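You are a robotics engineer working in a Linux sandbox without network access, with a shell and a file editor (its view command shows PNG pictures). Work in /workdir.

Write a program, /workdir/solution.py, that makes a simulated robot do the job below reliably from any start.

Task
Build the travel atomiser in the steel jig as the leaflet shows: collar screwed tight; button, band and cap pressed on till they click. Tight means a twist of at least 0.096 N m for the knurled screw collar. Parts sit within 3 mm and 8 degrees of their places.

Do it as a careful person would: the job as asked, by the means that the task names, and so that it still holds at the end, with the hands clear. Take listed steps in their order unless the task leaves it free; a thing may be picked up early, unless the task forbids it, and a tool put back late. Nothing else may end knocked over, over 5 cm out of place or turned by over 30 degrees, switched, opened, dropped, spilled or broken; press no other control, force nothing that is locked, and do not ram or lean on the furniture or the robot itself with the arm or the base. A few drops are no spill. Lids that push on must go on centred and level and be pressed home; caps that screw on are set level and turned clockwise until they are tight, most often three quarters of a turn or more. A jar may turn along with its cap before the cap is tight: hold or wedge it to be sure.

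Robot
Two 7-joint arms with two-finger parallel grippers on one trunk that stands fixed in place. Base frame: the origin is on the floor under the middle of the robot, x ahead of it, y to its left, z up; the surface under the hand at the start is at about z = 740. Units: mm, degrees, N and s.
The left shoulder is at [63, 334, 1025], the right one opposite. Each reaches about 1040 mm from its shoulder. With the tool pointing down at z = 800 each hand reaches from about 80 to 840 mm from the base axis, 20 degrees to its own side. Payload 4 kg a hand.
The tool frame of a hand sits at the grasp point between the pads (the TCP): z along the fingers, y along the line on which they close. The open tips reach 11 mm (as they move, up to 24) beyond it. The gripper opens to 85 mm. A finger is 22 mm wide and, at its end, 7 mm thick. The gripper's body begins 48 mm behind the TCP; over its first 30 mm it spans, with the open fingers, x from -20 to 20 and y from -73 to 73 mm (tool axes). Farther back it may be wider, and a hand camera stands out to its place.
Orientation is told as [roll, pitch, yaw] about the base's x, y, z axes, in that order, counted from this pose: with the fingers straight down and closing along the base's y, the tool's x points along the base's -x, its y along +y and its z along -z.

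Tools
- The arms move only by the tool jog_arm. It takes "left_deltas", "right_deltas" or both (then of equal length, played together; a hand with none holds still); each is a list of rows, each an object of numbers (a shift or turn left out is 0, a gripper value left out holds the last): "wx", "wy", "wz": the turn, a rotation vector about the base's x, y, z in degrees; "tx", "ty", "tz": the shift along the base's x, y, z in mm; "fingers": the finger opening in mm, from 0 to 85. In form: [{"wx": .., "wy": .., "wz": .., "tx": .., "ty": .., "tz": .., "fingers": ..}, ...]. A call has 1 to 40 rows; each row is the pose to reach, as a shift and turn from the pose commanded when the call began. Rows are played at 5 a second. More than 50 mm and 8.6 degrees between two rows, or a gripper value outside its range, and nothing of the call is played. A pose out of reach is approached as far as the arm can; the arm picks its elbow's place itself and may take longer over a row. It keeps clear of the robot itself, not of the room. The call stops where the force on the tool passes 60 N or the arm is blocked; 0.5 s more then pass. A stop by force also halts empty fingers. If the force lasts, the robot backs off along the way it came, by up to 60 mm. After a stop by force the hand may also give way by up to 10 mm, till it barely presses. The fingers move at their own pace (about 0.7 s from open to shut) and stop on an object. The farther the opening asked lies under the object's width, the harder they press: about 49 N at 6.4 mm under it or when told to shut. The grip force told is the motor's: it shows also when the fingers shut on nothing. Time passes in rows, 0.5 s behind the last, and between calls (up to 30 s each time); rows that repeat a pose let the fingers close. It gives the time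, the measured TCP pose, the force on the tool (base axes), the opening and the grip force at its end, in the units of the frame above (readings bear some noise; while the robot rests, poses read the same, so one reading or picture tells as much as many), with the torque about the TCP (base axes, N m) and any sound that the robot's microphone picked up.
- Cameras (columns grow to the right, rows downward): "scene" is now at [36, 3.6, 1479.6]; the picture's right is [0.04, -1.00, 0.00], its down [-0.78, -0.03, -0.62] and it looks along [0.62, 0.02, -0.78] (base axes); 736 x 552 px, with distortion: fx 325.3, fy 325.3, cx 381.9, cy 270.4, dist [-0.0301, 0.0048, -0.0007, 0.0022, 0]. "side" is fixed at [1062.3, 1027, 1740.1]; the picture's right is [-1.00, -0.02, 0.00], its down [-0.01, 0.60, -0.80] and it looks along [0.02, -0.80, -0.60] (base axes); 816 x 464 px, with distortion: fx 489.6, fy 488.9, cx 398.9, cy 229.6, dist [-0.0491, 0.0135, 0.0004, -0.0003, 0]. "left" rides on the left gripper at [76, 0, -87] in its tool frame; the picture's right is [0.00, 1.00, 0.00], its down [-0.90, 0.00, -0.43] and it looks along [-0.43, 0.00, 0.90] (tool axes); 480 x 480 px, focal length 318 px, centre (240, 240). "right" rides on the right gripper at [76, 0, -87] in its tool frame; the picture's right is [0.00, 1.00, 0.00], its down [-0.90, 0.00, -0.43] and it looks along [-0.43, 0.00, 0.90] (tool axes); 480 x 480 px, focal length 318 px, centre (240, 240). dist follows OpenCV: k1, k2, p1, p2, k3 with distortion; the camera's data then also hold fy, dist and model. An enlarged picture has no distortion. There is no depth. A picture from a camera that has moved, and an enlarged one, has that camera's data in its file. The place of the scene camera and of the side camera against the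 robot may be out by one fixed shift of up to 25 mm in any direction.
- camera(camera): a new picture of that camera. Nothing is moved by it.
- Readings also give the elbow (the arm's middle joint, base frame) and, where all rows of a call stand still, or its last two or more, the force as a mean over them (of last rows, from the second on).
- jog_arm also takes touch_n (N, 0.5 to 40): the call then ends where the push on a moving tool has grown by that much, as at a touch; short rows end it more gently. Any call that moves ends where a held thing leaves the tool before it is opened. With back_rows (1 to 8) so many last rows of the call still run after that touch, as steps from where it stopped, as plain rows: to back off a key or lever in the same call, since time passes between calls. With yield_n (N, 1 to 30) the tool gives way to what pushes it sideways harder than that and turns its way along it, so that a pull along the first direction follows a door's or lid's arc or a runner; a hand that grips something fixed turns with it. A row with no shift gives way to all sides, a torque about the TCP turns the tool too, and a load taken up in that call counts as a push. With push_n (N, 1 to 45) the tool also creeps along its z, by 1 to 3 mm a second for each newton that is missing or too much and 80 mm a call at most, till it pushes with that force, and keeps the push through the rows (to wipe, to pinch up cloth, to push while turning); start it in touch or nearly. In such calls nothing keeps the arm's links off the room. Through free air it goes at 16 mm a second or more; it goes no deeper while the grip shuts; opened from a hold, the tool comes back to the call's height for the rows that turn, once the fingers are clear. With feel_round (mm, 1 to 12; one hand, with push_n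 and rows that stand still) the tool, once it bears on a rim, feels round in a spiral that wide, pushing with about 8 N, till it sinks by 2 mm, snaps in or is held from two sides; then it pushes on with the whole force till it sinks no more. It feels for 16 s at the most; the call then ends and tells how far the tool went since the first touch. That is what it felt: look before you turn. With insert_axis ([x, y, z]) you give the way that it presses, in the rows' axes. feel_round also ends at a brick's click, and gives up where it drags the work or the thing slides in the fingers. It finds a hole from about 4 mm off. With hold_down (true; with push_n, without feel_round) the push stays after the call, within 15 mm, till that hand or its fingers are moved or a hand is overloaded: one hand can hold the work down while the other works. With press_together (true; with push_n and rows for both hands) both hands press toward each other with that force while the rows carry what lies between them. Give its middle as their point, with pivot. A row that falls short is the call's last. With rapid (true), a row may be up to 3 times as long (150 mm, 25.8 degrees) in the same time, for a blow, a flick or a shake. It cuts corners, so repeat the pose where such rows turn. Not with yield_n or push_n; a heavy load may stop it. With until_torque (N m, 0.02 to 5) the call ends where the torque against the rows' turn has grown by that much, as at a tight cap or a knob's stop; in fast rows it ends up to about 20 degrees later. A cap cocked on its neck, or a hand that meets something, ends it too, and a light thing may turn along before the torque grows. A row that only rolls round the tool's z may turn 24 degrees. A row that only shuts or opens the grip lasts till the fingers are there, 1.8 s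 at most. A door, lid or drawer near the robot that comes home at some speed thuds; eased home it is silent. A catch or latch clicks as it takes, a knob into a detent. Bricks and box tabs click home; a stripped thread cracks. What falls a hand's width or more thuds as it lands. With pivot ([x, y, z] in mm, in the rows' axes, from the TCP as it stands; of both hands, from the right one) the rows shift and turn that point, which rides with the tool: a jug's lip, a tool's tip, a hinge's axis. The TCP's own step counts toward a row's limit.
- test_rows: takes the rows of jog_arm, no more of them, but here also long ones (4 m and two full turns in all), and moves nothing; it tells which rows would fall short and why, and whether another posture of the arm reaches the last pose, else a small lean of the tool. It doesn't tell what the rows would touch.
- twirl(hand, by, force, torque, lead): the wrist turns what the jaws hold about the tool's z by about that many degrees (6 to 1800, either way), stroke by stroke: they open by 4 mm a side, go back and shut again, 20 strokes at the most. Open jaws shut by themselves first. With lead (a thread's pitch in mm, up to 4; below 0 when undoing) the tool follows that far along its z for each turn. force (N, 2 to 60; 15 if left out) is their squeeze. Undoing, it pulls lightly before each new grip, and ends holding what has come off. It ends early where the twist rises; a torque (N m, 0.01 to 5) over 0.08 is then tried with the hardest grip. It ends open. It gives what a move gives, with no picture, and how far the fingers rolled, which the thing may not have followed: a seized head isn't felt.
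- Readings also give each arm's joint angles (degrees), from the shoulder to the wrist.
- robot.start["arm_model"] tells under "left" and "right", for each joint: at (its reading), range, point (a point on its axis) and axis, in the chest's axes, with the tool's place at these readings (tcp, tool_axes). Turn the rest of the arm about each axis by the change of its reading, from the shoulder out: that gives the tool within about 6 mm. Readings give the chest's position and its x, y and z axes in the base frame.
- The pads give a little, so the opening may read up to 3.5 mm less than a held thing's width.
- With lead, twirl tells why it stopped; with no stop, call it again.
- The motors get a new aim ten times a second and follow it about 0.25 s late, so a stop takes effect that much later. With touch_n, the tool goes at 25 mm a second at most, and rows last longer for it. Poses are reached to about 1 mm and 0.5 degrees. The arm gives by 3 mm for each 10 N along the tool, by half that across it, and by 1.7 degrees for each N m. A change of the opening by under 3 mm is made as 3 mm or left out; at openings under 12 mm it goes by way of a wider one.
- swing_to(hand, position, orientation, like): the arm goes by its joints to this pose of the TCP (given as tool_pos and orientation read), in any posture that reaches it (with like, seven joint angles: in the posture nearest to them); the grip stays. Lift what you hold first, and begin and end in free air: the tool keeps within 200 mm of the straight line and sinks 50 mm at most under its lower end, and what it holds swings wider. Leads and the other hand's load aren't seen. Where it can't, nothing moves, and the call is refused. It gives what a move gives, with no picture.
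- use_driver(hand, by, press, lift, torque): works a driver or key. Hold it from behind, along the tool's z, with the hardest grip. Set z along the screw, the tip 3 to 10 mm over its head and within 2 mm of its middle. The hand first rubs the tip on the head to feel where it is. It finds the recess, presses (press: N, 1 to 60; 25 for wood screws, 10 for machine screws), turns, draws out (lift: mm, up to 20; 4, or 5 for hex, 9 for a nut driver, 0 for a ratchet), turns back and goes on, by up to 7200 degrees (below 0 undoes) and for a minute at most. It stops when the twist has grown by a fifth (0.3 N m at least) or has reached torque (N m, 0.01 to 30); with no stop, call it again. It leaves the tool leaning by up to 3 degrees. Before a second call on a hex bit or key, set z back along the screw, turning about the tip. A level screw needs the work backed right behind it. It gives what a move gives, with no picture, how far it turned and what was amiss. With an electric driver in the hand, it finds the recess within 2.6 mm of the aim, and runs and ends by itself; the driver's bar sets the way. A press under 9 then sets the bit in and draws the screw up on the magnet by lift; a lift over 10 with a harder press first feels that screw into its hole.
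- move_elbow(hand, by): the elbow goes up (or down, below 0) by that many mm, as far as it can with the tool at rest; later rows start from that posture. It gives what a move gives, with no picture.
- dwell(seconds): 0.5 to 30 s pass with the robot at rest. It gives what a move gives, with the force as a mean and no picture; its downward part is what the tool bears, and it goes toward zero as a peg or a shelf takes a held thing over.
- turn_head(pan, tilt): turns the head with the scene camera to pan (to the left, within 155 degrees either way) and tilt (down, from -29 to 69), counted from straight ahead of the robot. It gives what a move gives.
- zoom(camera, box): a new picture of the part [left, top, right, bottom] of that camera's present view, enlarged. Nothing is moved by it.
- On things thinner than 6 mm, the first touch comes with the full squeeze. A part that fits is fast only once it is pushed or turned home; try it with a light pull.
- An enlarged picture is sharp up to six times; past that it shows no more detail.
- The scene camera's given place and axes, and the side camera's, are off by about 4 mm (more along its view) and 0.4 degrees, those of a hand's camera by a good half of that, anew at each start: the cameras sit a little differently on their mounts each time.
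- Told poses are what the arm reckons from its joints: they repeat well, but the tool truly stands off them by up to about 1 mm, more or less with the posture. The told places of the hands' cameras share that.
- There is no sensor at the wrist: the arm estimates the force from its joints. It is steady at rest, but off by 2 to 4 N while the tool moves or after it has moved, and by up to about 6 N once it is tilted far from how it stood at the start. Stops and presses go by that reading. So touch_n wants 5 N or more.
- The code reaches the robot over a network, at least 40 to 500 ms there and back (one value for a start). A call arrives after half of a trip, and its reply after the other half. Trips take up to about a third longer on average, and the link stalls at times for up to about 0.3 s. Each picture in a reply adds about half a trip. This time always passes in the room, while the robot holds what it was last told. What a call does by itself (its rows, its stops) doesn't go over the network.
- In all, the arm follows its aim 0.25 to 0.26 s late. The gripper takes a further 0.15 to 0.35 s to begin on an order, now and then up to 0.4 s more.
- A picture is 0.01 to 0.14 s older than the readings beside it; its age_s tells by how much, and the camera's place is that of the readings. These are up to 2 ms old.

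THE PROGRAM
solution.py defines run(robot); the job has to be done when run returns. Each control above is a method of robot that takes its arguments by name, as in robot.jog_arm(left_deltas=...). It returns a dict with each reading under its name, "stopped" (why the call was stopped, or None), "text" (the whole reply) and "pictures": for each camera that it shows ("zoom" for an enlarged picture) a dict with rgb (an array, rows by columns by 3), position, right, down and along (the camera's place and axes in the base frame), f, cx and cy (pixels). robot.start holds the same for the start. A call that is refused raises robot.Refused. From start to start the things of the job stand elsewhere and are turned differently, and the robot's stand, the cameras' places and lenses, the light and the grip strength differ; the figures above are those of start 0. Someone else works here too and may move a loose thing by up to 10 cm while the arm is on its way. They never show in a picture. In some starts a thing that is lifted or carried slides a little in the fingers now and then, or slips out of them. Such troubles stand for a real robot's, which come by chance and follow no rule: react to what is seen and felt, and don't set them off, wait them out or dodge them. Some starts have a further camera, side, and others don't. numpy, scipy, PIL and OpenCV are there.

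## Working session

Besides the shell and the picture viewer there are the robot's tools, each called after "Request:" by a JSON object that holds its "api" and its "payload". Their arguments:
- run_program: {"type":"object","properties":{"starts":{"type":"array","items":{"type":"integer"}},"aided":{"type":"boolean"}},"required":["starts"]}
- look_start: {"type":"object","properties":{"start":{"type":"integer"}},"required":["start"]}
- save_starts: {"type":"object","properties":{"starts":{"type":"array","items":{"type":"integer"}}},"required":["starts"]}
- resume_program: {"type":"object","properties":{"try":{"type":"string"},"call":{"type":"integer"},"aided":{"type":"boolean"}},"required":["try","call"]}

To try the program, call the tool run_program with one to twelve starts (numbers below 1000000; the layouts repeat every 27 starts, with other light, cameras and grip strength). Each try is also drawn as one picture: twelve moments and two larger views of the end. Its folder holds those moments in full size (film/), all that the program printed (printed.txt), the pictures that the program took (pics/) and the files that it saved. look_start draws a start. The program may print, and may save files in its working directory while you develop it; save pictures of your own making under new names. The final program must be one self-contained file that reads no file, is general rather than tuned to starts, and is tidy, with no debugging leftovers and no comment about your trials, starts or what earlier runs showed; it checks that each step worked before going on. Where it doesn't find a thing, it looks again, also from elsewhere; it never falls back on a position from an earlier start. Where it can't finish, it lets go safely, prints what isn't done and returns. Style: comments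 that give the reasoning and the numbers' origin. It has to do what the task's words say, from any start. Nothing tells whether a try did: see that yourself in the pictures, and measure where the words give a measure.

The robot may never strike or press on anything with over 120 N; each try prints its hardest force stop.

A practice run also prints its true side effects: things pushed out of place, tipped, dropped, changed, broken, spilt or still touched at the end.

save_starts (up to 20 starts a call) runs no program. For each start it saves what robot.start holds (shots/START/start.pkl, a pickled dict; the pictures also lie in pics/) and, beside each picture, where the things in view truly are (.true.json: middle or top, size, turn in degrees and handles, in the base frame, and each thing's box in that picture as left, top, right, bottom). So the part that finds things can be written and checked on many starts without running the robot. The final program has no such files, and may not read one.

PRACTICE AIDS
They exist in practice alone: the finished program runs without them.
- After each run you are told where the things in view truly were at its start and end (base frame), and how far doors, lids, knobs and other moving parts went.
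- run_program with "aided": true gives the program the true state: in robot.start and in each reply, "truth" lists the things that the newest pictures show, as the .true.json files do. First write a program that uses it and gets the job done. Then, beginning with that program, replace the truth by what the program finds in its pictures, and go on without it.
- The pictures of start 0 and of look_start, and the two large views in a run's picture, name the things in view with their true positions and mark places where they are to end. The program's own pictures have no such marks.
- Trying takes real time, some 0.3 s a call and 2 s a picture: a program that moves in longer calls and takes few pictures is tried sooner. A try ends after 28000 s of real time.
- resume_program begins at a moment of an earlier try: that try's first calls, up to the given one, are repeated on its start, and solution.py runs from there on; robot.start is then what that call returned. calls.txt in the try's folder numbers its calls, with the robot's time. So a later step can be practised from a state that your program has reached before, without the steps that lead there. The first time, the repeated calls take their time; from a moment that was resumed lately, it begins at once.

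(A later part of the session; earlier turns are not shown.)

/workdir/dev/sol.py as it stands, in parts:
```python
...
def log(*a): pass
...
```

Request:
{"api": "run_program", "payload": {"starts": [0,3], "aided": true}}

```text
start 0: the program ran to its end; ended at 1897 s after 1031 calls; force stops 0; side effects: none; picture: runs/024_start0/film.png
truly, at the start (base frame, mm): square atomiser case middle [573.0, -62.0, 783.0], turned 63.0 degrees; square refill vial middle [569.0, 190.0, 792.0], turned -162.0 degrees; neck seal middle [715.0, -10.0, 764.0], turned 90.0 degrees; atomiser pump middle [610.0, 260.0, 795.0], turned 90.0 degrees; leather case sleeve middle [522.0, 126.0, 763.0], turned -138.0 degrees; knurled screw collar middle [683.0, 331.0, 749.0], turned -153.0 degrees; spray button middle [627.0, 326.0, 747.0], turned 152.0 degrees; copper trim band middle [604.0, -226.0, 744.0], turned -87.0 degrees; tall atomiser cap middle [569.0, 269.0, 769.0], turned 53.0 degrees; atomiser leaflet middle [387.0, 105.0, 873.0], turned 92.0 degrees; atomiser parts board middle [655.0, 90.0, 777.0], turned 90.0 degrees; steel atomiser jig middle [685.0, 90.0, 764.0], turned 90.0 degrees
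truly, at the end (base frame, mm): square atomiser case middle [686.0, 90.0, 791.0], turned 90.0 degrees; square refill vial middle [579.0, -29.0, 792.0], turned 120.0 degrees; neck seal middle [715.0, -10.0, 764.0], turned 90.0 degrees; atomiser pump middle [610.0, 260.0, 795.0], turned 90.0 degrees; leather case sleeve middle [522.0, 125.0, 763.0], turned -138.0 degrees; knurled screw collar middle [683.0, 331.0, 749.0], turned -153.0 degrees; spray button middle [627.0, 326.0, 747.0], turned 152.0 degrees; copper trim band middle [604.0, -226.0, 744.0], turned -87.0 degrees; tall atomiser cap middle [569.0, 269.0, 769.0], turned 47.0 degrees
At the vial: there is no way to take hold of the vial.
At the vial: there is no way to take hold of the vial.
At the vial: there is no way to take hold of the vial.
At the vial: the vial slipped out of the fingers.
At the vial: there is no way to take hold of the vial.
At the vial: there is no way to take hold of the vial.
At the vial: there is no way to take hold of the vial.
Stopped: the vial could not be fitted.
Not done: vial, neck seal, pump, collar, button, sleeve, band, cap.

start 3: the program ran to its end; ended at 2118 s after 1201 calls; force stops 0; side effects: spray kit sleeve is still touched; picture: runs/024_start3/film.png
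truly, at the start (base frame, mm): square atomiser case middle [520.0, -237.0, 771.0], turned -7.0 degrees; square refill vial middle [528.0, -306.0, 780.0], turned -96.0 degrees; neck seal middle [715.0, -210.0, 764.0], turned 90.0 degrees; atomiser pump middle [610.0, 60.0, 795.0], turned 90.0 degrees; leather case sleeve middle [562.0, 32.0, 768.0], turned 2.0 degrees; knurled screw collar middle [573.0, 130.0, 749.0], turned -12.0 degrees; spray button middle [676.0, -247.0, 759.0], turned 92.0 degrees; copper trim band middle [619.0, -394.0, 744.0], turned -152.0 degrees; tall atomiser cap middle [596.0, -215.0, 769.0], turned 6.0 degrees; atomiser leaflet middle [386.0, -110.0, 873.0], turned 91.0 degrees; atomiser parts board middle [655.0, -110.0, 777.0], turned 90.0 degrees; steel atomiser jig middle [685.0, -110.0, 764.0], turned 90.0 degrees
truly, at the end (base frame, mm): square atomiser case middle [686.0, -110.0, 791.0], turned -91.0 degrees; square refill vial middle [686.0, -110.0, 804.0], turned -1.0 degrees; atomiser pump middle [687.0, -110.0, 830.0], turned 75.0 degrees; leather case sleeve middle [430.0, 560.0, 1132.0], turned 50.0 degrees; knurled screw collar middle [686.0, -110.0, 846.0], turned -40.0 degrees; spray button middle [687.0, -110.0, 871.0], turned 17.0 degrees; copper trim band middle [619.0, -394.0, 744.0], turned -152.0 degrees; tall atomiser cap middle [596.0, -215.0, 769.0], turned 3.0 degrees
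At the case: the case is not where it was seen.
At the vial: the vial is not home; it sits 3.1 mm over its seat.
At the pump: the pump does not go in; it stops 8 mm short.
At the pump: the fingers closed to 16 mm, which is not the pump's width.
At the pump: the fingers closed to 16 mm, which is not the pump's width.
At the pump: the pump does not go in; it stops 7 mm short.
At the pump: the pump does not go in; it stops 3 mm short.
At the sleeve: the sleeve has shifted too far in the fingers.
At the sleeve: the sleeve does not go in; it stops 2 mm short.
At the sleeve: the sleeve has shifted too far in the fingers.
At the sleeve: the sleeve has shifted too far in the fingers.
At the sleeve: the sleeve has shifted too far in the fingers.
At the sleeve: the sleeve has shifted too far in the fingers.
At the sleeve: the sleeve has shifted too far in the fingers.
Stopped: the sleeve could not be fitted.
Not done: sleeve, band, cap.
```

```bash
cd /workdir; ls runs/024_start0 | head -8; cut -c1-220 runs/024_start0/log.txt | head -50
```

```text
calls.txt
film
film.png
k001_survey.jpg
k002_survey.jpg
k003_survey.jpg
k004_survey.jpg
k005_survey.jpg
      > 1 jog_arm ["left joints allow a turn about the tool's z of: [360.0, -40.0]"]
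      > 3 jog_arm ["left joints allow a turn about the tool's z of: [230.0, -150.0]"]
      camera off [-0.3 -1.6  0. ] [ 0.1 -0.2  0. ]
      camera off [-0.3 -1.6 -0.1] [ 0.1 -0.2  0. ]
      > 6 jog_arm ["right joints allow a turn about the tool's z of: [340.0, -40.0]"]
      > 8 jog_arm ["right joints allow a turn about the tool's z of: [160.0, -210.0]"]
      camera off [ 0.  -0.8 -0.2] [ 0.  -0.2  0.1]
      camera off [ 0.  -0.8 -0.2] [ 0.  -0.2  0.1]
bearings 1568.0621430519902 674.6270355679849 2 [655.   92.3 750.4] -0.017445581394290408
      > 12 jog_arm ["right joints allow a turn about the tool's z of: [290.0, -100.0]"]
      > 14 jog_arm ["left joints allow a turn about the tool's z of: [270.0, -140.0]"]
      > 15 jog_arm ["left joints allow a turn about the tool's z of: [270.0, -140.0]"]
      camera off [ 0.2 -1.9  0.1] [ 0.2 -0.2  0. ]
      > 18 jog_arm ["left joints allow a turn about the tool's z of: [210.0, -170.0]"]
      > 19 jog_arm ["left joints allow a turn about the tool's z of: [210.0, -170.0]"]
      camera off [ 0.2 -1.5  0.2] [ 0.1 -0.2  0. ]
      > 22 jog_arm ["left joints allow a turn about the tool's z of: [270.0, -170.0]"]
      > 23 jog_arm ["left joints allow a turn about the tool's z of: [270.0, -170.0]"]
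      camera off [ 0.3 -1.6  0.4] [ 0.2 -0.1  0.1]
      > 26 jog_arm ["left joints allow a turn about the tool's z of: [140.0, -250.0]"]
      > 28 jog_arm ["right joints allow a turn about the tool's z of: [240.0, -220.0]"]
      > 29 jog_arm ["right joints allow a turn about the tool's z of: [240.0, -220.0]"]
      > 30 jog_arm ["right joints allow a turn about the tool's z of: [240.0, -220.0]"]
      camera off [ 0.3 -0.6 -0.1] [ 0.1 -0.2  0.1]
      > 33 jog_arm ["right joints allow a turn about the tool's z of: [200.0, -170.0]"]
      > 34 jog_arm ["right joints allow a turn about the tool's z of: [200.0, -170.0]"]
      camera off [ 0.1 -0.7 -0.3] [ 0.2 -0.1  0. ]
      > 37 jog_arm ["right joints allow a turn about the tool's z of: [230.0, -160.0]"]
      > 38 jog_arm ["right joints allow a turn about the tool's z of: [230.0, -160.0]"]
      > 39 jog_arm ["right joints allow a turn about the tool's z of: [230.0, -160.0]"]
      camera off [ 0.2 -0.5 -0.3] [ 0.1 -0.1  0. ]
board [654.7  91.7 750.8] 0.09512482266670072 [array([1. , 1. , 4.4]), array([-1.6,  0.6, -1.4])]
parts case [573. -61. 783.] t0 ERR [-0.4  1.  -0.5] tilt 0 | vial [568. 192. 791.] t1 ERR [-0.7  2.  -0.9] tilt 0 | neck seal [715.  -8. 763.] t6 ERR [-0.1  1.7 -1.3] tilt 0 | pump [609. 262. 795.] t1 ERR [-0.9  2.4 -0.1
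== case 0 call 40 t 55 real 90
      > 42 jog_arm ["right joints allow a turn about the tool's z of: [290.0, -100.0]"]
      > 44 jog_arm ["left joints allow a turn about the tool's z of: [270.0, -150.0]"]
      > 45 jog_arm ["left joints allow a turn about the tool's z of: [270.0, -150.0]"]
      > 46 jog_arm ["left joints allow a turn about the tool's z of: [270.0, -150.0]"]
      camera off [ 0.3 -1.5 -0.4] [ 0.1 -0.2  0. ]
      > 49 jog_arm ["left joints allow a turn about the tool's z of: [170.0, -250.0]"]
      > 50 jog_arm ["left joints allow a turn about the tool's z of: [170.0, -250.0]"]
      > 51 jog_arm ["left joints allow a turn about the tool's z of: [170.0, -250.0]"]
      camera off [-0.5 -0.7  0.1] [ 0.  -0.2  0. ]
   examine [np.float64(0.8), np.float64(0.44), np.float64(0.8), np.float64(0.48)] moved [-0.2  0.5 -0.2] tilt 0.6 ERR [-0.6  1.6 -0.7] tilt 0
   plan jig case 0.0 left w 30 pitch 0 [ 0.   0.  47.6]
      > 54 jog_arm ["left joints allow a turn about the tool's z of: [120.0, -270.0]"]
      > 55 jog_arm ["left joints allow a turn about the tool's z of: [120.0, -270.0]"]
      camera off [-0.7 -0.4  0.3] [ 0.  -0.1  0.1]
   hover 0.82 441 [-0.1  0.2 -0.3]
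      > 57 jog_arm ["left joints allow a turn about the tool's z of: [120.0, -270.0]"]
```

```bash
cd /workdir; grep -v "camera off" runs/024_start3/log.txt | cut -c1-170 | sed 's/(.... hand): the force on the tool changed.*/touch/; s/(..... hand): the force on the tool changed.*/touch/' | head -150; grep -c "camera off" runs/024_start3/log.txt
```

```text
      > 1 jog_arm ["left joints allow a turn about the tool's z of: [40.0, -340.0]"]
      > 3 jog_arm ["left joints allow a turn about the tool's z of: [230.0, -150.0]"]
      > 6 jog_arm ["right joints allow a turn about the tool's z of: [50.0, -350.0]"]
      > 8 jog_arm ["right joints allow a turn about the tool's z of: [160.0, -210.0]"]
bearings 1558.5754336546593 571.9806233647437 2 [ 655.7 -109.   750.2] 0.07281411831936954
      > 12 jog_arm ["right joints allow a turn about the tool's z of: [290.0, -100.0]"]
      > 14 jog_arm ["left joints allow a turn about the tool's z of: [280.0, -160.0]"]
      > 15 jog_arm ["left joints allow a turn about the tool's z of: [280.0, -160.0]"]
      > 18 jog_arm ["left joints allow a turn about the tool's z of: [200.0, -190.0]"]
      > 19 jog_arm ["left joints allow a turn about the tool's z of: [200.0, -190.0]"]
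      > 22 jog_arm ["left joints allow a turn about the tool's z of: [180.0, -200.0]"]
      > 23 jog_arm ["left joints allow a turn about the tool's z of: [180.0, -200.0]"]
      > 26 jog_arm ["left joints allow a turn about the tool's z of: [140.0, -250.0]"]
      > 28 jog_arm ["right joints allow a turn about the tool's z of: [260.0, -190.0]"]
      > 29 jog_arm ["right joints allow a turn about the tool's z of: [260.0, -190.0]"]
      > 32 jog_arm ["right joints allow a turn about the tool's z of: [230.0, -150.0]"]
      > 33 jog_arm ["right joints allow a turn about the tool's z of: [230.0, -150.0]"]
      > 36 jog_arm ["right joints allow a turn about the tool's z of: [170.0, -260.0]"]
      > 37 jog_arm ["right joints allow a turn about the tool's z of: [170.0, -260.0]"]
      > 38 jog_arm ["right joints allow a turn about the tool's z of: [170.0, -250.0]"]
board [ 655.6 -108.3  751.1] -0.11651167594481457 [array([-1.1,  2.5,  0.8]), array([-1.5, -2.3, -3.5])]
parts case [ 520. -236.  770.] t1 ERR [ 0.1  1.1 -1. ] tilt 0 | vial [ 528. -304.  780.] t0 ERR [ 0.2  1.7 -0.4] tilt 0 | neck seal [ 715. -208.  764.] t3 ERR [ 0.4  1.6 
== case 0 call 39 t 66 real 89
      > 41 jog_arm ["right joints allow a turn about the tool's z of: [130.0, -320.0]"]
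      > 42 jog_arm ["right joints allow a turn about the tool's z of: [130.0, -320.0]"]
      > 43 jog_arm ["right joints allow a turn about the tool's z of: [130.0, -320.0]"]
      > 46 jog_arm ["right joints allow a turn about the tool's z of: [300.0, -160.0]"]
      > 47 jog_arm ["right joints allow a turn about the tool's z of: [300.0, -160.0]"]
      > 48 jog_arm ["right joints allow a turn about the tool's z of: [300.0, -160.0]"]
   examine [np.float64(0.24), np.float64(0.13), np.float64(0.33), np.float64(0.28)] moved [ 1.1 -2.4 -5.2] tilt 168.6 ERR [  8.2 -88.3  -6.2] tilt 0
!! At the case: the case is not where it was seen.
== case 1 call 49 t 113 real 121
      > 51 jog_arm ["right joints allow a turn about the tool's z of: [290.0, -100.0]"]
      > 53 jog_arm ["left joints allow a turn about the tool's z of: [150.0, -270.0]"]
      > 54 jog_arm ["left joints allow a turn about the tool's z of: [150.0, -270.0]"]
      > 57 jog_arm ["left joints allow a turn about the tool's z of: [190.0, -210.0]"]
      > 58 jog_arm ["left joints allow a turn about the tool's z of: [190.0, -210.0]"]
      > 59 jog_arm ["left joints allow a turn about the tool's z of: [190.0, -210.0]"]
      > 62 jog_arm ["left joints allow a turn about the tool's z of: [130.0, -250.0]"]
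      > 63 jog_arm ["left joints allow a turn about the tool's z of: [130.0, -250.0]"]
      > 64 jog_arm ["left joints allow a turn about the tool's z of: [130.0, -250.0]"]
      > 67 jog_arm ["left joints allow a turn about the tool's z of: [140.0, -250.0]"]
      > 69 jog_arm ["right joints allow a turn about the tool's z of: [250.0, -180.0]"]
      > 70 jog_arm ["right joints allow a turn about the tool's z of: [250.0, -180.0]"]
      > 71 jog_arm ["right joints allow a turn about the tool's z of: [250.0, -130.0]"]
      > 74 jog_arm ["right joints allow a turn about the tool's z of: [280.0, -90.0]"]
      > 75 jog_arm ["right joints allow a turn about the tool's z of: [280.0, -90.0]"]
      > 78 jog_arm ["right joints allow a turn about the tool's z of: [320.0, -70.0]"]
      > 79 jog_arm ["right joints allow a turn about the tool's z of: [320.0, -70.0]"]
      > 80 jog_arm ["right joints allow a turn about the tool's z of: [320.0, -70.0]"]
survey: board 0.9108729544944331 [ 0. -0. -0.]
parts case [ 513. -148.  770.] t1 ERR [ 0.2  1.7 -0.7] tilt 0 | vial [ 528. -304.  780.] t0 ERR [-0.   1.8  0.2] tilt 0 | neck seal [ 716. -208.  764.] t4 ERR [ 0.5  1.6 
      > 83 jog_arm ["right joints allow a turn about the tool's z of: [160.0, -300.0]"]
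      > 84 jog_arm ["right joints allow a turn about the tool's z of: [160.0, -300.0]"]
      > 87 jog_arm ["right joints allow a turn about the tool's z of: [320.0, -130.0]"]
      > 88 jog_arm ["right joints allow a turn about the tool's z of: [320.0, -130.0]"]
   examine [np.float64(0.81), np.float64(0.34), np.float64(0.82), np.float64(0.49)] moved [-0.  -1.1 -0.4] tilt 0.5 ERR [ 0.1  0.6 -1.1] tilt 0
   plan jig case 0.0 right w 30 pitch 0 [ 0.   0.  47.6]
      > 91 jog_arm ["right joints allow a turn about the tool's z of: [210.0, -250.0]"]
      > 92 jog_arm ["right joints allow a turn about the tool's z of: [210.0, -250.0]"]
   hover 0.96 441 [-0.3  0.1 -0.2]
      > 94 jog_arm ["right joints allow a turn about the tool's z of: [210.0, -250.0]"]
      > 95 jog_arm ["right joints allow a turn about the tool's z of: [210.0, -250.0]"]
   grip short 0.3 w 29.2 [ 2.2 -0.4  1.5]
      > 96 jog_arm ["right joints allow a turn about the tool's z of: [210.0, -250.0]"]
      > 98 jog_arm ["right joints allow a turn about the tool's z of: [80.0, -290.0]"]
      > 99 jog_arm ["right joints allow a turn about the tool's z of: [80.0, -290.0]"]
      > 100 jog_arm ["right joints allow a turn about the tool's z of: [80.0, -290.0]"]
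   jig 0.98 636 [-0.7 -0.9 -0.2] 0.1
   held 0.87 0.87 423 [-0.5  0.1 -0.2] [ 0.1 -0.8  0.2] w 29.2 ERR [-0.3  1.1 -1. ] tilt 0
      > 103 jog_arm ["right joints allow a turn about the tool's z of: [90.0, -290.0]"]
      > 104 jog_arm ["right joints allow a turn about the tool's z of: [90.0, -290.0]"]
      > 105 jog_arm ["right joints allow a turn about the tool's z of: [90.0, -290.0]"]
   in short 0.5 (0, 0, 0) [ 1.7 -1.9  3.9] w 29.2 TRUE [685.0, -110.0] [760.0, 822.0] tilt 0
      > 106 jog_arm ["right joints allow a turn about the tool's z of: [90.0, -290.0]"]
      > 107 jog_arm ["right joints allow a turn about the tool's z of: [90.0, -290.0]"]
      > 109 jog_arm ["right joints allow a turn about the tool's z of: [90.0, -270.0]"]
      > 110 jog_arm ["right joints allow a turn about the tool's z of: [90.0, -270.0]"]
      > 113 jog_arm ["right joints allow a turn about the tool's z of: [240.0, -160.0]"]
      > 114 jog_arm ["right joints allow a turn about the tool's z of: [240.0, -160.0]"]
   check [np.float64(0.95), np.float64(0.83), np.float64(0.93), np.float64(0.55)] 934 [-0.3  0.3 -0. ] tilt 0.4 yaw 0.2 ERR [-0.2  0.9 -1.4] tilt 0
== vial 0 call 115 t 231 real 222
      > 117 jog_arm ["right joints allow a turn about the tool's z of: [230.0, -250.0]"]
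      > 118 jog_arm ["right joints allow a turn about the tool's z of: [230.0, -250.0]"]
      > 121 jog_arm ["right joints allow a turn about the tool's z of: [310.0, -140.0]"]
      > 122 jog_arm ["right joints allow a turn about the tool's z of: [310.0, -140.0]"]
   examine [np.float64(0.61), np.float64(0.45), np.float64(0.64), np.float64(0.5)] moved [ 0.2  0.  -0.9] tilt 0.7 ERR [ 0.2  1.8 -0.8] tilt 0
   plan jig vial 1.6 right w 23 pitch 4 [ 1.5  0.  83.6]
      > 125 jog_arm ["right joints allow a turn about the tool's z of: [230.0, -240.0]"]
      > 126 jog_arm ["right joints allow a turn about the tool's z of: [230.0, -240.0]"]
      > 127 jog_arm ["right joints allow a turn about the tool's z of: [230.0, -240.0]"]
   hover 0.76 464 [-0.  -0.7 -0. ]
      > 129 jog_arm ["right joints allow a turn about the tool's z of: [230.0, -240.0]"]
      > 130 jog_arm ["right joints allow a turn about the tool's z of: [230.0, -240.0]"]
   grip short -0.4 w 23.2 [ 1.9 -0.1  1.9]
      > 131 jog_arm ["right joints allow a turn about the tool's z of: [230.0, -240.0]"]
      > 133 jog_arm ["right joints allow a turn about the tool's z of: [270.0, -110.0]"]
      > 134 jog_arm ["right joints allow a turn about the tool's z of: [270.0, -110.0]"]
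      > 135 jog_arm ["right joints allow a turn about the tool's z of: [270.0, -110.0]"]
   jig 0.95 544 [-0.3  0.6 -0.3] -0.1
      case 0.93 430 [-0.1 -0.6 -0.1] 0.2
   held 0.80 0.80 488 [-0.4  0.1  0.2] [-0.  -0.2  0.1] w 22.9 ERR [-0.1  0.5 -1. ] tilt 0
      > 138 jog_arm ["right joints allow a turn about the tool's z of: [270.0, -110.0]"]
      > 139 jog_arm ["right joints allow a turn about the tool's z of: [270.0, -110.0]"]
      > 140 jog_arm ["right joints allow a turn about the tool's z of: [270.0, -110.0]"]
   in short 0.6 (0, 0, 0) [ 0.8 -1.4  5.1] w 22.9 TRUE [684.0, -109.0] [764.0, 844.0] tilt 0
      > 141 jog_arm ["right joints allow a turn about the tool's z of: [270.0, -110.0]"]
      > 142 jog_arm ["right joints allow a turn about the tool's z of: [260.0, -100.0]"]
      > 144 jog_arm ["right joints allow a turn about the tool's z of: [240.0, -200.0]"]
      > 145 jog_arm ["right joints allow a turn about the tool's z of: [240.0, -200.0]"]
      > 146 jog_arm ["right joints allow a turn about the tool's z of: [240.0, -200.0]"]
      > 149 jog_arm ["right joints allow a turn about the tool's z of: [250.0, -160.0]"]
      > 150 jog_arm ["right joints allow a turn about the tool's z of: [250.0, -160.0]"]
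   check [np.float64(0.62), np.float64(0.67), np.float64(0.69), np.float64(0.7)] 662 [ 0.6 -1.   3.1] tilt 1.1 yaw 0.2 ERR [0.1 0.  1.4] tilt 0
!! At the vial: the vial is not home; it sits 3.1 mm over its seat.
== vial 1 call 151 t 297 real 283
      > 153 jog_arm ["right joints allow a turn about the tool's z of: [210.0, -230.0]"]
      > 154 jog_arm ["right joints allow a turn about the tool's z of: [210.0, -230.0]"]
      > 157 jog_arm ["right joints allow a turn about the tool's z of: [250.0, -170.0]"]
      > 158 jog_arm ["right joints allow a turn about the tool's z of: [250.0, -170.0]"]
   check [np.float64(0.7), np.float64(0.78), np.float64(0.52), np.float64(0.49)] 623 [ 0.2 -0.1  0.9] tilt 0.9 yaw 0.1 ERR [-0.3  0.8 -0.8] tilt 0
== neck seal 0 call 159 t 309 real 292
      > 161 jog_arm ["right joints allow a turn about the tool's z of: [190.0, -240.0]"]
      > 162 jog_arm ["right joints allow a turn about the tool's z of: [190.0, -240.0]"]
      > 163 jog_arm ["right joints allow a turn about the tool's z of: [190.0, -240.0]"]
      > 166 jog_arm ["right joints allow a turn about the tool's z of: [250.0, -160.0]"]
      > 167 jog_arm ["right joints allow a turn about the tool's z of: [250.0, -160.0]"]
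   examine [np.float64(0.71), np.float64(0.41), np.float64(0.7), np.float64(0.6)] moved [ 0.2  0.  -0.5] tilt 0.2 ERR [ 0.7  1.6 -1. ] tilt 0
   plan jig neck seal 1.4 right w 16 pitch 4 [-5.1  0.  30.6]
      > 170 jog_arm ["right joints allow a turn about the tool's z of: [240.0, -130.0]"]
      > 171 jog_arm ["right joints allow a turn about the tool's z of: [240.0, -130.0]"]
   hover 0.96 117 [-1.3 -0.   0.1]
      > 173 jog_arm ["right joints allow a turn about the tool's z of: [240.0, -130.0]"]
      > 174 jog_arm ["right joints allow a turn about the tool's z of: [240.0, -130.0]"]
   grip short -0.3 w 8.8 [ 2.1 -0.3  0.2]
      > 175 jog_arm ["right joints allow a turn about the tool's z of: [240.0, -130.0]"]
      > 177 jog_arm ["right joints allow a turn about the tool's z of: [80.0, -290.0]"]
      > 178 jog_arm ["right joints allow a turn about the tool's z of: [80.0, -290.0]"]
      > 179 jog_arm ["right joints allow a turn about the tool's z of: [80.0, -290.0]"]
   jig 0.98 563 [ 0.3 -0.2 -0. ] 0.1
      case 0.84 398 [-0.3  0.3 -0. ] -0.0
      vial 0.70 334 [0.1 0.2 0.9] -0.1
   held 0.71 0.71 105 [-0.  -0.3  0.5] [-0.1  0.6 -0. ] w 8.8 ERR [ 0.8  1.1 -0.4] tilt 1
      > 182 jog_arm ["right joints allow a turn about the tool's z of: [90.0, -290.0]"]
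      > 183 jog_arm ["right joints allow a turn about the tool's z of: [90.0, -290.0]"]
   in short 1.0 (0, 0, 0) [ 1.9 -2.1  5.7] w 8.8 TRUE [686.0, -109.0] [839.0, 849.0] tilt 1
      > 184 jog_arm ["right joints allow a turn about the tool's z of: [90.0, -290.0]"]
      > 185 jog_arm ["right joints allow a turn about the tool's z of: [90.0, -290.0]"]
      > 187 jog_arm ["right joints allow a turn about the tool's z of: [120.0, -250.0]"]
      > 188 jog_arm ["right joints allow a turn about the tool's z of: [120.0, -250.0]"]
215
```

```bash
cd /workdir; cat > dev/lg.sh <<'E'
#!/bin/bash
# lg.sh run start [from-regex] [lines]
f=$(ls -d /workdir/runs/$1_start$2)/log.txt
grep -v "camera off" $f | sed -E "s/\"(left|right) joints allow[^\"]*\"(, )?//; s/np.float64\(([^)]*)\)/\1/g; s/\(.{4,5} hand\): the force on the tool changed.*/touch/" | grep -v "jog_arm \[\]" | grep -v "swing_to \[\]" | sed -n "/${3:-.}/,\$p" | head -${4:-400} | cut -c1-${5:-150} | tr -s ' '
E
chmod +x dev/lg.sh; dev/lg.sh 024 3 "== pump 0" 62; echo ......; dev/lg.sh 024 3 "== collar 0" 72
```

```text
== pump 0 call 193 t 367 real 354
 examine [0.79, 0.52, 0.86, 0.43] moved [-1.8 0.1 -0.4] tilt 0.4 ERR [-0.3 1.1 -1. ] tilt 0
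 plan jig pump 0.5 right w 12 pitch 4 [ 1.3 0. 87.2]
 hover 0.93 165 [-0.4 0.1 0. ]
 grip short 0.2 w 11.5 [ 2.6 -0.1 0.2]
 jig 0.96 563 [-0.1 0.1 -0.4] -0.1
 case 0.90 437 [-0.4 0. -0.1] 0.0
 vial 0.69 217 [ 0.1 -0.1 0.9] 0.3
 neck seal 0.95 120 [0.8 0.9 0.6] -0.1
 held 0.84 0.84 182 [ 0.4 0. -0.1] [0. 0.1 0. ] w 11.5 ERR [-0.4 1.4 -1.3] tilt 0
 > 217 jog_arm ["stopped in row 11 touch
 in short 31.2 (0, 0, 0) [2.3 0.2 1.1] w 11.5 TRUE [686.0, -108.0] [820.0, 900.0] tilt 2
 held 0.83 0.83 168 [-0.7 0. -0.4] [-0.1 -1.8 -0. ] w 11.5 ERR [ 0.6 1. -0.3] tilt 2
 > 221 jog_arm ["stopped in row 5 touch
 in short 26.6 (1.2, 0, 0) [ 1.9 -0.5 1.6] w 11.5 TRUE [685.0, -109.0] [815.0, 895.0] tilt 3
 held 0.81 0.81 170 [-1.1 0. -0.4] [-0. -2.5 -0. ] w 11.5 ERR [ 0.5 1.4 -0.3] tilt 3
 > 225 jog_arm ["stopped in row 5 touch
 in short 20.8 (-1.2, 0, 0) [ 1.3 -0.2 -0.3] w 11.5 TRUE [687.0, -108.0] [809.0, 889.0] tilt 1
 held 0.85 0.85 168 [-0.2 0.1 -0.2] [-0. -0.6 0. ] w 11.5 ERR [-0. 1.5 -0.3] tilt 1
 > 228 jog_arm ["stopped in row 4 touch
 in short 17.4 (0, 1.2, 2.5) [2.3 0.2 0.1] w 11.5 TRUE [687.0, -110.0] [806.0, 885.0] tilt 0
 held 0.85 0.85 166 [-0. 0. 0.] [-0. -0. -0.] w 11.5 ERR [-0.4 0.8 -0.6] tilt 0
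 > 232 jog_arm ["stopped in row 3 touch
 in short 16.9 (0, -1.2, -2.5) [ 2.8 -0.3 0.1] w 11.5 TRUE [686.0, -107.0] [806.0, 885.0] tilt 0
 held 0.84 0.84 166 [-0. 0. -0.] [-0.1 -0.1 -0. ] w 11.5 ERR [ 0.3 1.2 -0.1] tilt 0
 > 236 jog_arm ["stopped in row 5 touch
 in short 8.1 (1.6, 1.6, 0) [ 2.6 -0.2 1.5] w 11.5 TRUE [685.0, -110.0] [797.0, 876.0] tilt 1
 held 0.85 0.85 164 [-0. 0. -0.1] [-0.1 -0.1 -0. ] w 11.5 ERR [0.1 0.6 0. ] tilt 1
 > 240 jog_arm ["stopped in row 3 touch
 in short 8.6 (-1.6, -1.6, 0) [3.7 1.8 2.1] w 11.5 TRUE [687.0, -106.0] [797.0, 877.0] tilt 1
 held 0.85 0.85 168 [ 0.1 0. -0.1] [-0. 0.1 -0. ] w 11.5 ERR [ 0.7 1.1 -0. ] tilt 1
 in short 4.0 (-1.6, 1.6, -2.5) [1.3 0.4 9. ] w 11.5 TRUE [689.0, -109.0] [792.0, 872.0] tilt 1
 held 0.84 0.84 168 [-0.1 0. 0. ] [-0. -0.1 -0. ] w 11.5 ERR [ 0.1 0.9 -0.3] tilt 1
 > 248 jog_arm ["stopped in row 2 touch
 in short 7.7 (1.6, -1.6, 2.5) [ 2.4 -0.8 3. ] w 11.5 TRUE [684.0, -107.0] [796.0, 876.0] tilt 2
 held 0.90 0.90 165 [-0.8 0. -0.5] [ 0.1 -2. 0. ] w 11.5 ERR [ 0.2 1.3 -0. ] tilt 2
!! At the pump: the pump does not go in; it stops 8 mm short.
== pump 1 call 250 t 456 real 479
 held 0.80 0.80 184 [-0.2 -0.1 -0.2] [ 0.1 -0.6 0. ] w 11.5 ERR [-0.4 1.4 0.1] tilt 1
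 > 258 jog_arm ["stopped in row 13 touch
 set down short 14.5 [ 2.5 -1.8 0.7]
survey: board 0.7905337401658754 [ 0.7 -0.3 0. ]
parts pump [608. 59. 792.] t3 ERR [ -0.5 -2.1 -13.8] tilt 2 | collar [574. 132. 748.] t1 ERR [ 0.8 1.5 -0.9] tilt 0 | button [ 677. -245. 757.] t1
 examine [0.5, 0.38, 0.47, 0.47] moved [ 0.3 -1.3 1. ] tilt 5.4 ERR [ -0.2 -3.4 -12.8] tilt 2
 plan jig pump 0.5 right w 12 pitch 8 [ 3.3 0. 87.7]
 hover 0.63 146 [-0.5 0.4 -0. ]
 grip short -0.9 w 16.0 [ 1.8 -0.5 0.6]
!! At the pump: the fingers closed to 16 mm, which is not the pump's width.
== pump 2 call 308 t 558 real 574
survey: board 0.7733720159720288 [0.2 0.2 0. ]
parts pump [607. 58. 793.] t7 ERR [ -2. -2.6 -13. ] tilt 2 | collar [574. 132. 749.] t1 ERR [ 0.7 1.6 -0.1] tilt 0 | button [ 677. -245. 759.] t2
 examine [0.51, 0.41, 0.52, 0.43] moved [ 2.5 -1.6 4.1] tilt 10.3 ERR [ 0.6 -4.1 -8.9] tilt 2
 plan jig pump 0.5 right w 12 pitch 8 [ 2.6 0. 87.1]
 hover 0.52 166 [ 0.1 0.2 -0. ]
 grip short -0.7 w 16.0 [1.6 0.3 1.8]
!! At the pump: the fingers closed to 16 mm, which is not the pump's width.
== pump 3 call 353 t 635 real 641
survey: board 0.9115461662152186 [0.2 0.3 0. ]
parts pump [609. 59. 796.] t8 ERR [-1.4 -1.2 -9.9] tilt 3 | collar [574. 132. 748.] t0 ERR [ 0.8 1.8 -1.1] tilt 0 | button [ 676. -246. 759.] t4 ER
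 examine [0.53, 0.43, 0.81, 0.37] moved [0.9 1.7 8.5] tilt 3.9 ERR [-0.5 0.5 -1.4] tilt 3
 plan jig pump 0.5 right w 12 pitch 8 [ 2.6 0. 87.1]
 hover 0.94 166 [0. 0.1 0. ]
......
== collar 0 call 618 t 1053 real 1165
 examine [0.73, 0.49, 0.74, 0.46] moved [-0.8 -0.6 -0.4] tilt 0.8 ERR [-0.8 0.9 -1.3] tilt 0
 plan jig collar 0.7 right w 23 pitch 4 [ 1.6 0. 28.3]
 hover 0.84 183 [0. 0.1 0. ]
 grip short -0.0 w 22.9 [ 0.1 -0.8 1.9]
 jig 0.96 546 [-0.1 -0.2 0.2] -0.0
 case 0.89 366 [ 0.3 0.3 -0.1] -0.3
 vial 0.82 246 [0.9 0.3 0.9] 1.0
 neck seal 0.85 40 [0.4 0.4 0.6] -0.1
 pump 0.90 161 [0.4 0.8 1.5] 15.0
 held 0.91 0.91 177 [-0.9 0.1 -0.4] [-0. 0.3 0. ] w 22.9 ERR [-0.7 0.7 -1.3] tilt 1
 in short 1.8 (0, 0, 0) [0.8 0.4 4.8] w 22.9 TRUE [686.0, -109.0] [843.0, 861.0] tilt 0
 held 0.93 0.93 157 [0. 0. 0.2] [-0.1 0.3 0. ] w 22.9 ERR [-1.1 1.4 -0.9] tilt 0
 in short 1.5 (1.2, 0, 0) [1.4 0.5 6.8] w 22.9 TRUE [685.0, -109.0] [843.0, 861.0] tilt 0
 held 0.93 0.93 158 [0. 0. 0.] [-0. 0. 0.] w 22.9 ERR [-0.4 1. -0.9] tilt 0
 in short 1.8 (-1.2, 0, 0) [ 0.6 -0.8 4.7] w 22.9 TRUE [686.0, -107.0] [843.0, 862.0] tilt 1
 held 0.92 0.92 149 [-0. -0. 0.] [-0.1 -0.9 0. ] w 22.9 ERR [-0.2 0.7 -0.6] tilt 1
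 in short 1.5 (0, 1.2, 2.5) [0.1 0.7 3. ] w 22.9 TRUE [687.0, -108.0] [843.0, 861.0] tilt 0
 held 0.91 0.91 149 [-0. -0. -0.] [-0. -0.2 0. ] w 22.9 ERR [-0.8 0.7 -0.9] tilt 0
 in short 1.5 (0, -1.2, -2.5) [ 0.8 -1. 4.7] w 22.3 TRUE [685.0, -108.0] [843.0, 861.0] tilt 1
 plan screw collar 1.0 right w 23 pitch 0 [ 0. 0. 26.4]
 jig 0.84 513 [-0. -0.2 0.3] 0.0
 case 0.79 348 [ 0. 0.2 -0.1] 0.2
 vial 0.59 142 [-0.1 -0.4 0.8] 1.4
 neck seal 0.05 2 [0.2 0. 0.6] -0.1
 pump 0.47 84 [-0. 0.4 1.5] 15.1
 collar 0.96 149 [-0.6 0. 6. ] -30.0
 stroke 0 twist 0.000 (0.070) w 22.9 sq 2.5 [0.2 0. 0.1] TRUE [685.0, -110.0] [843.0, 861.0] tilt 0
 stroke 1 twist 0.010 (0.040) w 22.0 sq 2.5 [ 0.7 -0.6 3. ] TRUE [685.0, -109.0] [842.0, 860.0] tilt 0
 stroke 2 twist -0.089 (-0.000) w 22.0 sq 2.5 [-0.3 0.5 2.5] TRUE [685.0, -109.0] [842.0, 860.0] tilt 0
 stroke 3 twist -0.060 (0.070) w 22.0 sq 2.5 [ 1.2 -1. 4.1] TRUE [685.0, -109.0] [841.0, 859.0] tilt 0
 stroke 4 twist 0.010 (0.041) w 22.3 sq 2.5 [0.5 0.7 1.4] TRUE [685.0, -109.0] [840.0, 858.0] tilt 0
 stroke 5 twist 0.039 (0.090) w 22.9 sq 2.5 [1.4 0.6 0.1] TRUE [685.0, -109.0] [840.0, 858.0] tilt 0
 stroke 6 twist -0.010 (0.100) w 22.9 sq 2.5 [ 1.8 1. -0.2] TRUE [685.0, -110.0] [839.0, 857.0] tilt 0
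 stroke 7 twist -0.000 (0.090) w 22.9 sq 2.5 [0.3 0.1 0.3] TRUE [685.0, -109.0] [839.0, 857.0] tilt 0
 stroke 8 twist -0.010 (0.089) w 22.9 sq 2.5 [0.3 1.1 2.6] TRUE [685.0, -109.0] [838.0, 856.0] tilt 0
 stroke 9 twist -0.000 (0.090) w 22.9 sq 2.5 [ 0.9 -0.4 2. ] TRUE [685.0, -109.0] [838.0, 856.0] tilt 0
 stroke 10 twist 0.110 (0.162) w 22.9 sq 2.5 [-0.1 -0.6 0.1] TRUE [685.0, -110.0] [837.0, 855.0] tilt 0
 stroke 11 twist 0.040 (0.140) w 22.9 sq 3.5 [ 0.6 -1.8 0. ] TRUE [685.0, -110.0] [837.0, 855.0] tilt 0
 stroke 12 twist 0.180 (0.201) w 22.9 sq 4.5 [ 0.6 -0.2 0. ] TRUE [685.0, -110.0] [837.0, 855.0] tilt 0
 stroke 13 twist 0.160 (0.251) w 22.9 sq 4.5 [0.3 0. 0. ] TRUE [685.0, -110.0] [837.0, 855.0] tilt 0
 check [0.75, 0.75, 0.77, 0.78] 291 [-0.2 0.7 1.3] tilt 0.1 yaw -30.0 ERR [-0.5 0.8 -0.7] tilt 0
== button 0 call 719 t 1284 real 1549
 examine [0.77, 0.64, 0.75, 0.64] moved [-0.1 0.1 -0.8] tilt 0.2 ERR [ 0.7 1.8 -0.9] tilt 0
 plan jig button 0.4 right w 14 pitch 0 [ 0. 0. 26.9]
 hover 0.89 111 [-0.4 -0.4 0. ]
 grip short -0.6 w 14.0 [ 4. -0.5 4.1]
 jig 0.93 547 [0.2 0.2 0.1] -0.4
 case 0.81 332 [ 0. -0.1 -0.2] -1.5
 vial 0.83 135 [-0.1 -0.4 0.8] 0.9
 neck seal 0.00 0 [ 0. -0.2 0.6] -0.1
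 pump 0.96 94 [ 0.3 -0.5 1.4] 15.0
 held 0.87 0.87 110 [ 0.2 -0. 0.1] [ 0.1 -0. -0. ] w 14.0 ERR [ 0.2 0.2 -0.6] tilt 0
 in short 0.8 (0, 0, 0) [1.5 0.8 3.6] w 14.0 TRUE [686.0, -109.0] [865.0, 879.0] tilt 0
 plan press button 0.0 right w 0 pitch 4 [ 0. -5.3 38.7]
 jig 0.97 550 [-0.5 0.4 -0.1] 0.1
 case 0.88 334 [-0.3 -0.1 -0.2] -2.1
 vial 0.79 124 [ 0.2 -0.4 0.8] -0.6
 neck seal 0.00 0 [ 0.1 -0.3 0.6] -0.1
 pump 0.47 25 [ 0.5 -0.5 1.4] 15.0
 collar 0.96 129 [0.4 0.3 1.3] -29.9
 button 0.89 58 [0.7 0.2 2. ] 0.4
 press [0.7 0. 5.1] z 0.8 [-0.4 0.1]
 press [ 0.5 -0.6 7.7] z 0.6 [-0.1 0.5]
 press [-0.1 -0.4 11.4] z 0.3 [0. 0.2]
 press [-0.7 -0.5 14.9] z 0.0 [0.6 0.4]
 press [-0.8 -0.1 18.9] z -0.5 [0.8 0.5]
 press [-1.1 -0.3 21.3] z -0.9 [1.4 0.8]
 > 757 jog_arm ['heard: snap']
 pressed short 2.8 [-1.4 -0.2 25.3] 1 TRUE [688.0, -109.0] [863.0, 878.0] tilt 3
 check [0.9, 0.92, 0.94, 0.69] 221 [1.2 0.3 1.1] tilt 0.1 yaw 0.4 ERR [-0.3 1. -0.9] tilt 0
== sleeve 0 call 767 t 1361 real 1645
```

```bash
cd /workdir; dev/lg.sh 024 0 "== case 0" 30
```

```text
== case 0 call 40 t 55 real 90
 examine [0.8, 0.44, 0.8, 0.48] moved [-0.2 0.5 -0.2] tilt 0.6 ERR [-0.6 1.6 -0.7] tilt 0
 plan jig case 0.0 left w 30 pitch 0 [ 0. 0. 47.6]
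 hover 0.82 441 [-0.1 0.2 -0.3]
 grip short -0.6 w 29.3 [1.4 0. 0.9]
 jig 0.99 637 [ 0.7 -0.8 -0. ] 0.1
 held 0.92 0.92 422 [-0.3 -0. -0.6] [-0. -0.5 -0. ] w 29.3 ERR [ 0.5 0.8 -0.6] tilt 0
 in short 0.9 (0, 0, 0) [-1.4 0.5 3.8] w 29.3 TRUE [686.0, 91.0] [760.0, 823.0] tilt 1
 check [0.76, 0.65, 0.76, 0.64] 907 [0.2 0.4 1.1] tilt 0.3 yaw 0.3 ERR [-0.5 1.5 -0.3] tilt 0
== vial 0 call 78 t 141 real 156
 examine [0.6, 0.39, 0.61, 0.45] moved [ 0.8 -0. 0.2] tilt 0.5 ERR [ 0.1 2. -0.6] tilt 0
 plan jig vial inf
 plan aside vial 0.0 left w 23 pitch 0 [ 0. 0. 49.]
 hover 0.76 478 [-0.1 -0.6 -0.1]
 grip short 0.1 w 22.8 [-1.3 2.1 0.5]
 held 0.66 0.66 510 [ 0.9 0.1 -0.8] [-0.2 -0.3 -0.5] w 22.8 ERR [1.2 0.6 2.2] tilt 3
 > 102 jog_arm ["stopped in row 14 touch
 set down short 5.9 [1.1 1.2 1.3]
 examine [0.7, 0.43, 0.72, 0.53] moved [1.4 1.1 0.1] tilt 0.7 ERR [ 0.1 0.8 -1.3] tilt 0
 plan jig vial inf
 plan aside vial 0.0 left w 23 pitch 0 [ 0. 0. 49.]
 hover 0.66 476 [ 0.2 -0.4 -0. ]
 grip short -0.5 w 23.3 [-2.4 1. 0.7]
 held 0.57 0.86 508 [-0.5 0.1 21. ] [-0.4 1.1 0.2] w 22.8 ERR [ 1.2 1. -2.4] tilt 0
 set down short 1.4 [-1.8 -0.7 3.8]
 examine [0.69, 0.46, 0.69, 0.54] moved [-0.7 -0.4 0.2] tilt 0.8 ERR [ 0. 0.3 -1.3] tilt 0
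 plan jig vial inf
 plan aside vial 0.0 left w 23 pitch 0 [ 0. 0. 49.]
 hover 0.64 476 [ 0.2 0. -0. ]
 grip short 0.1 w 23.3 [-0.2 0.6 0.4]
```

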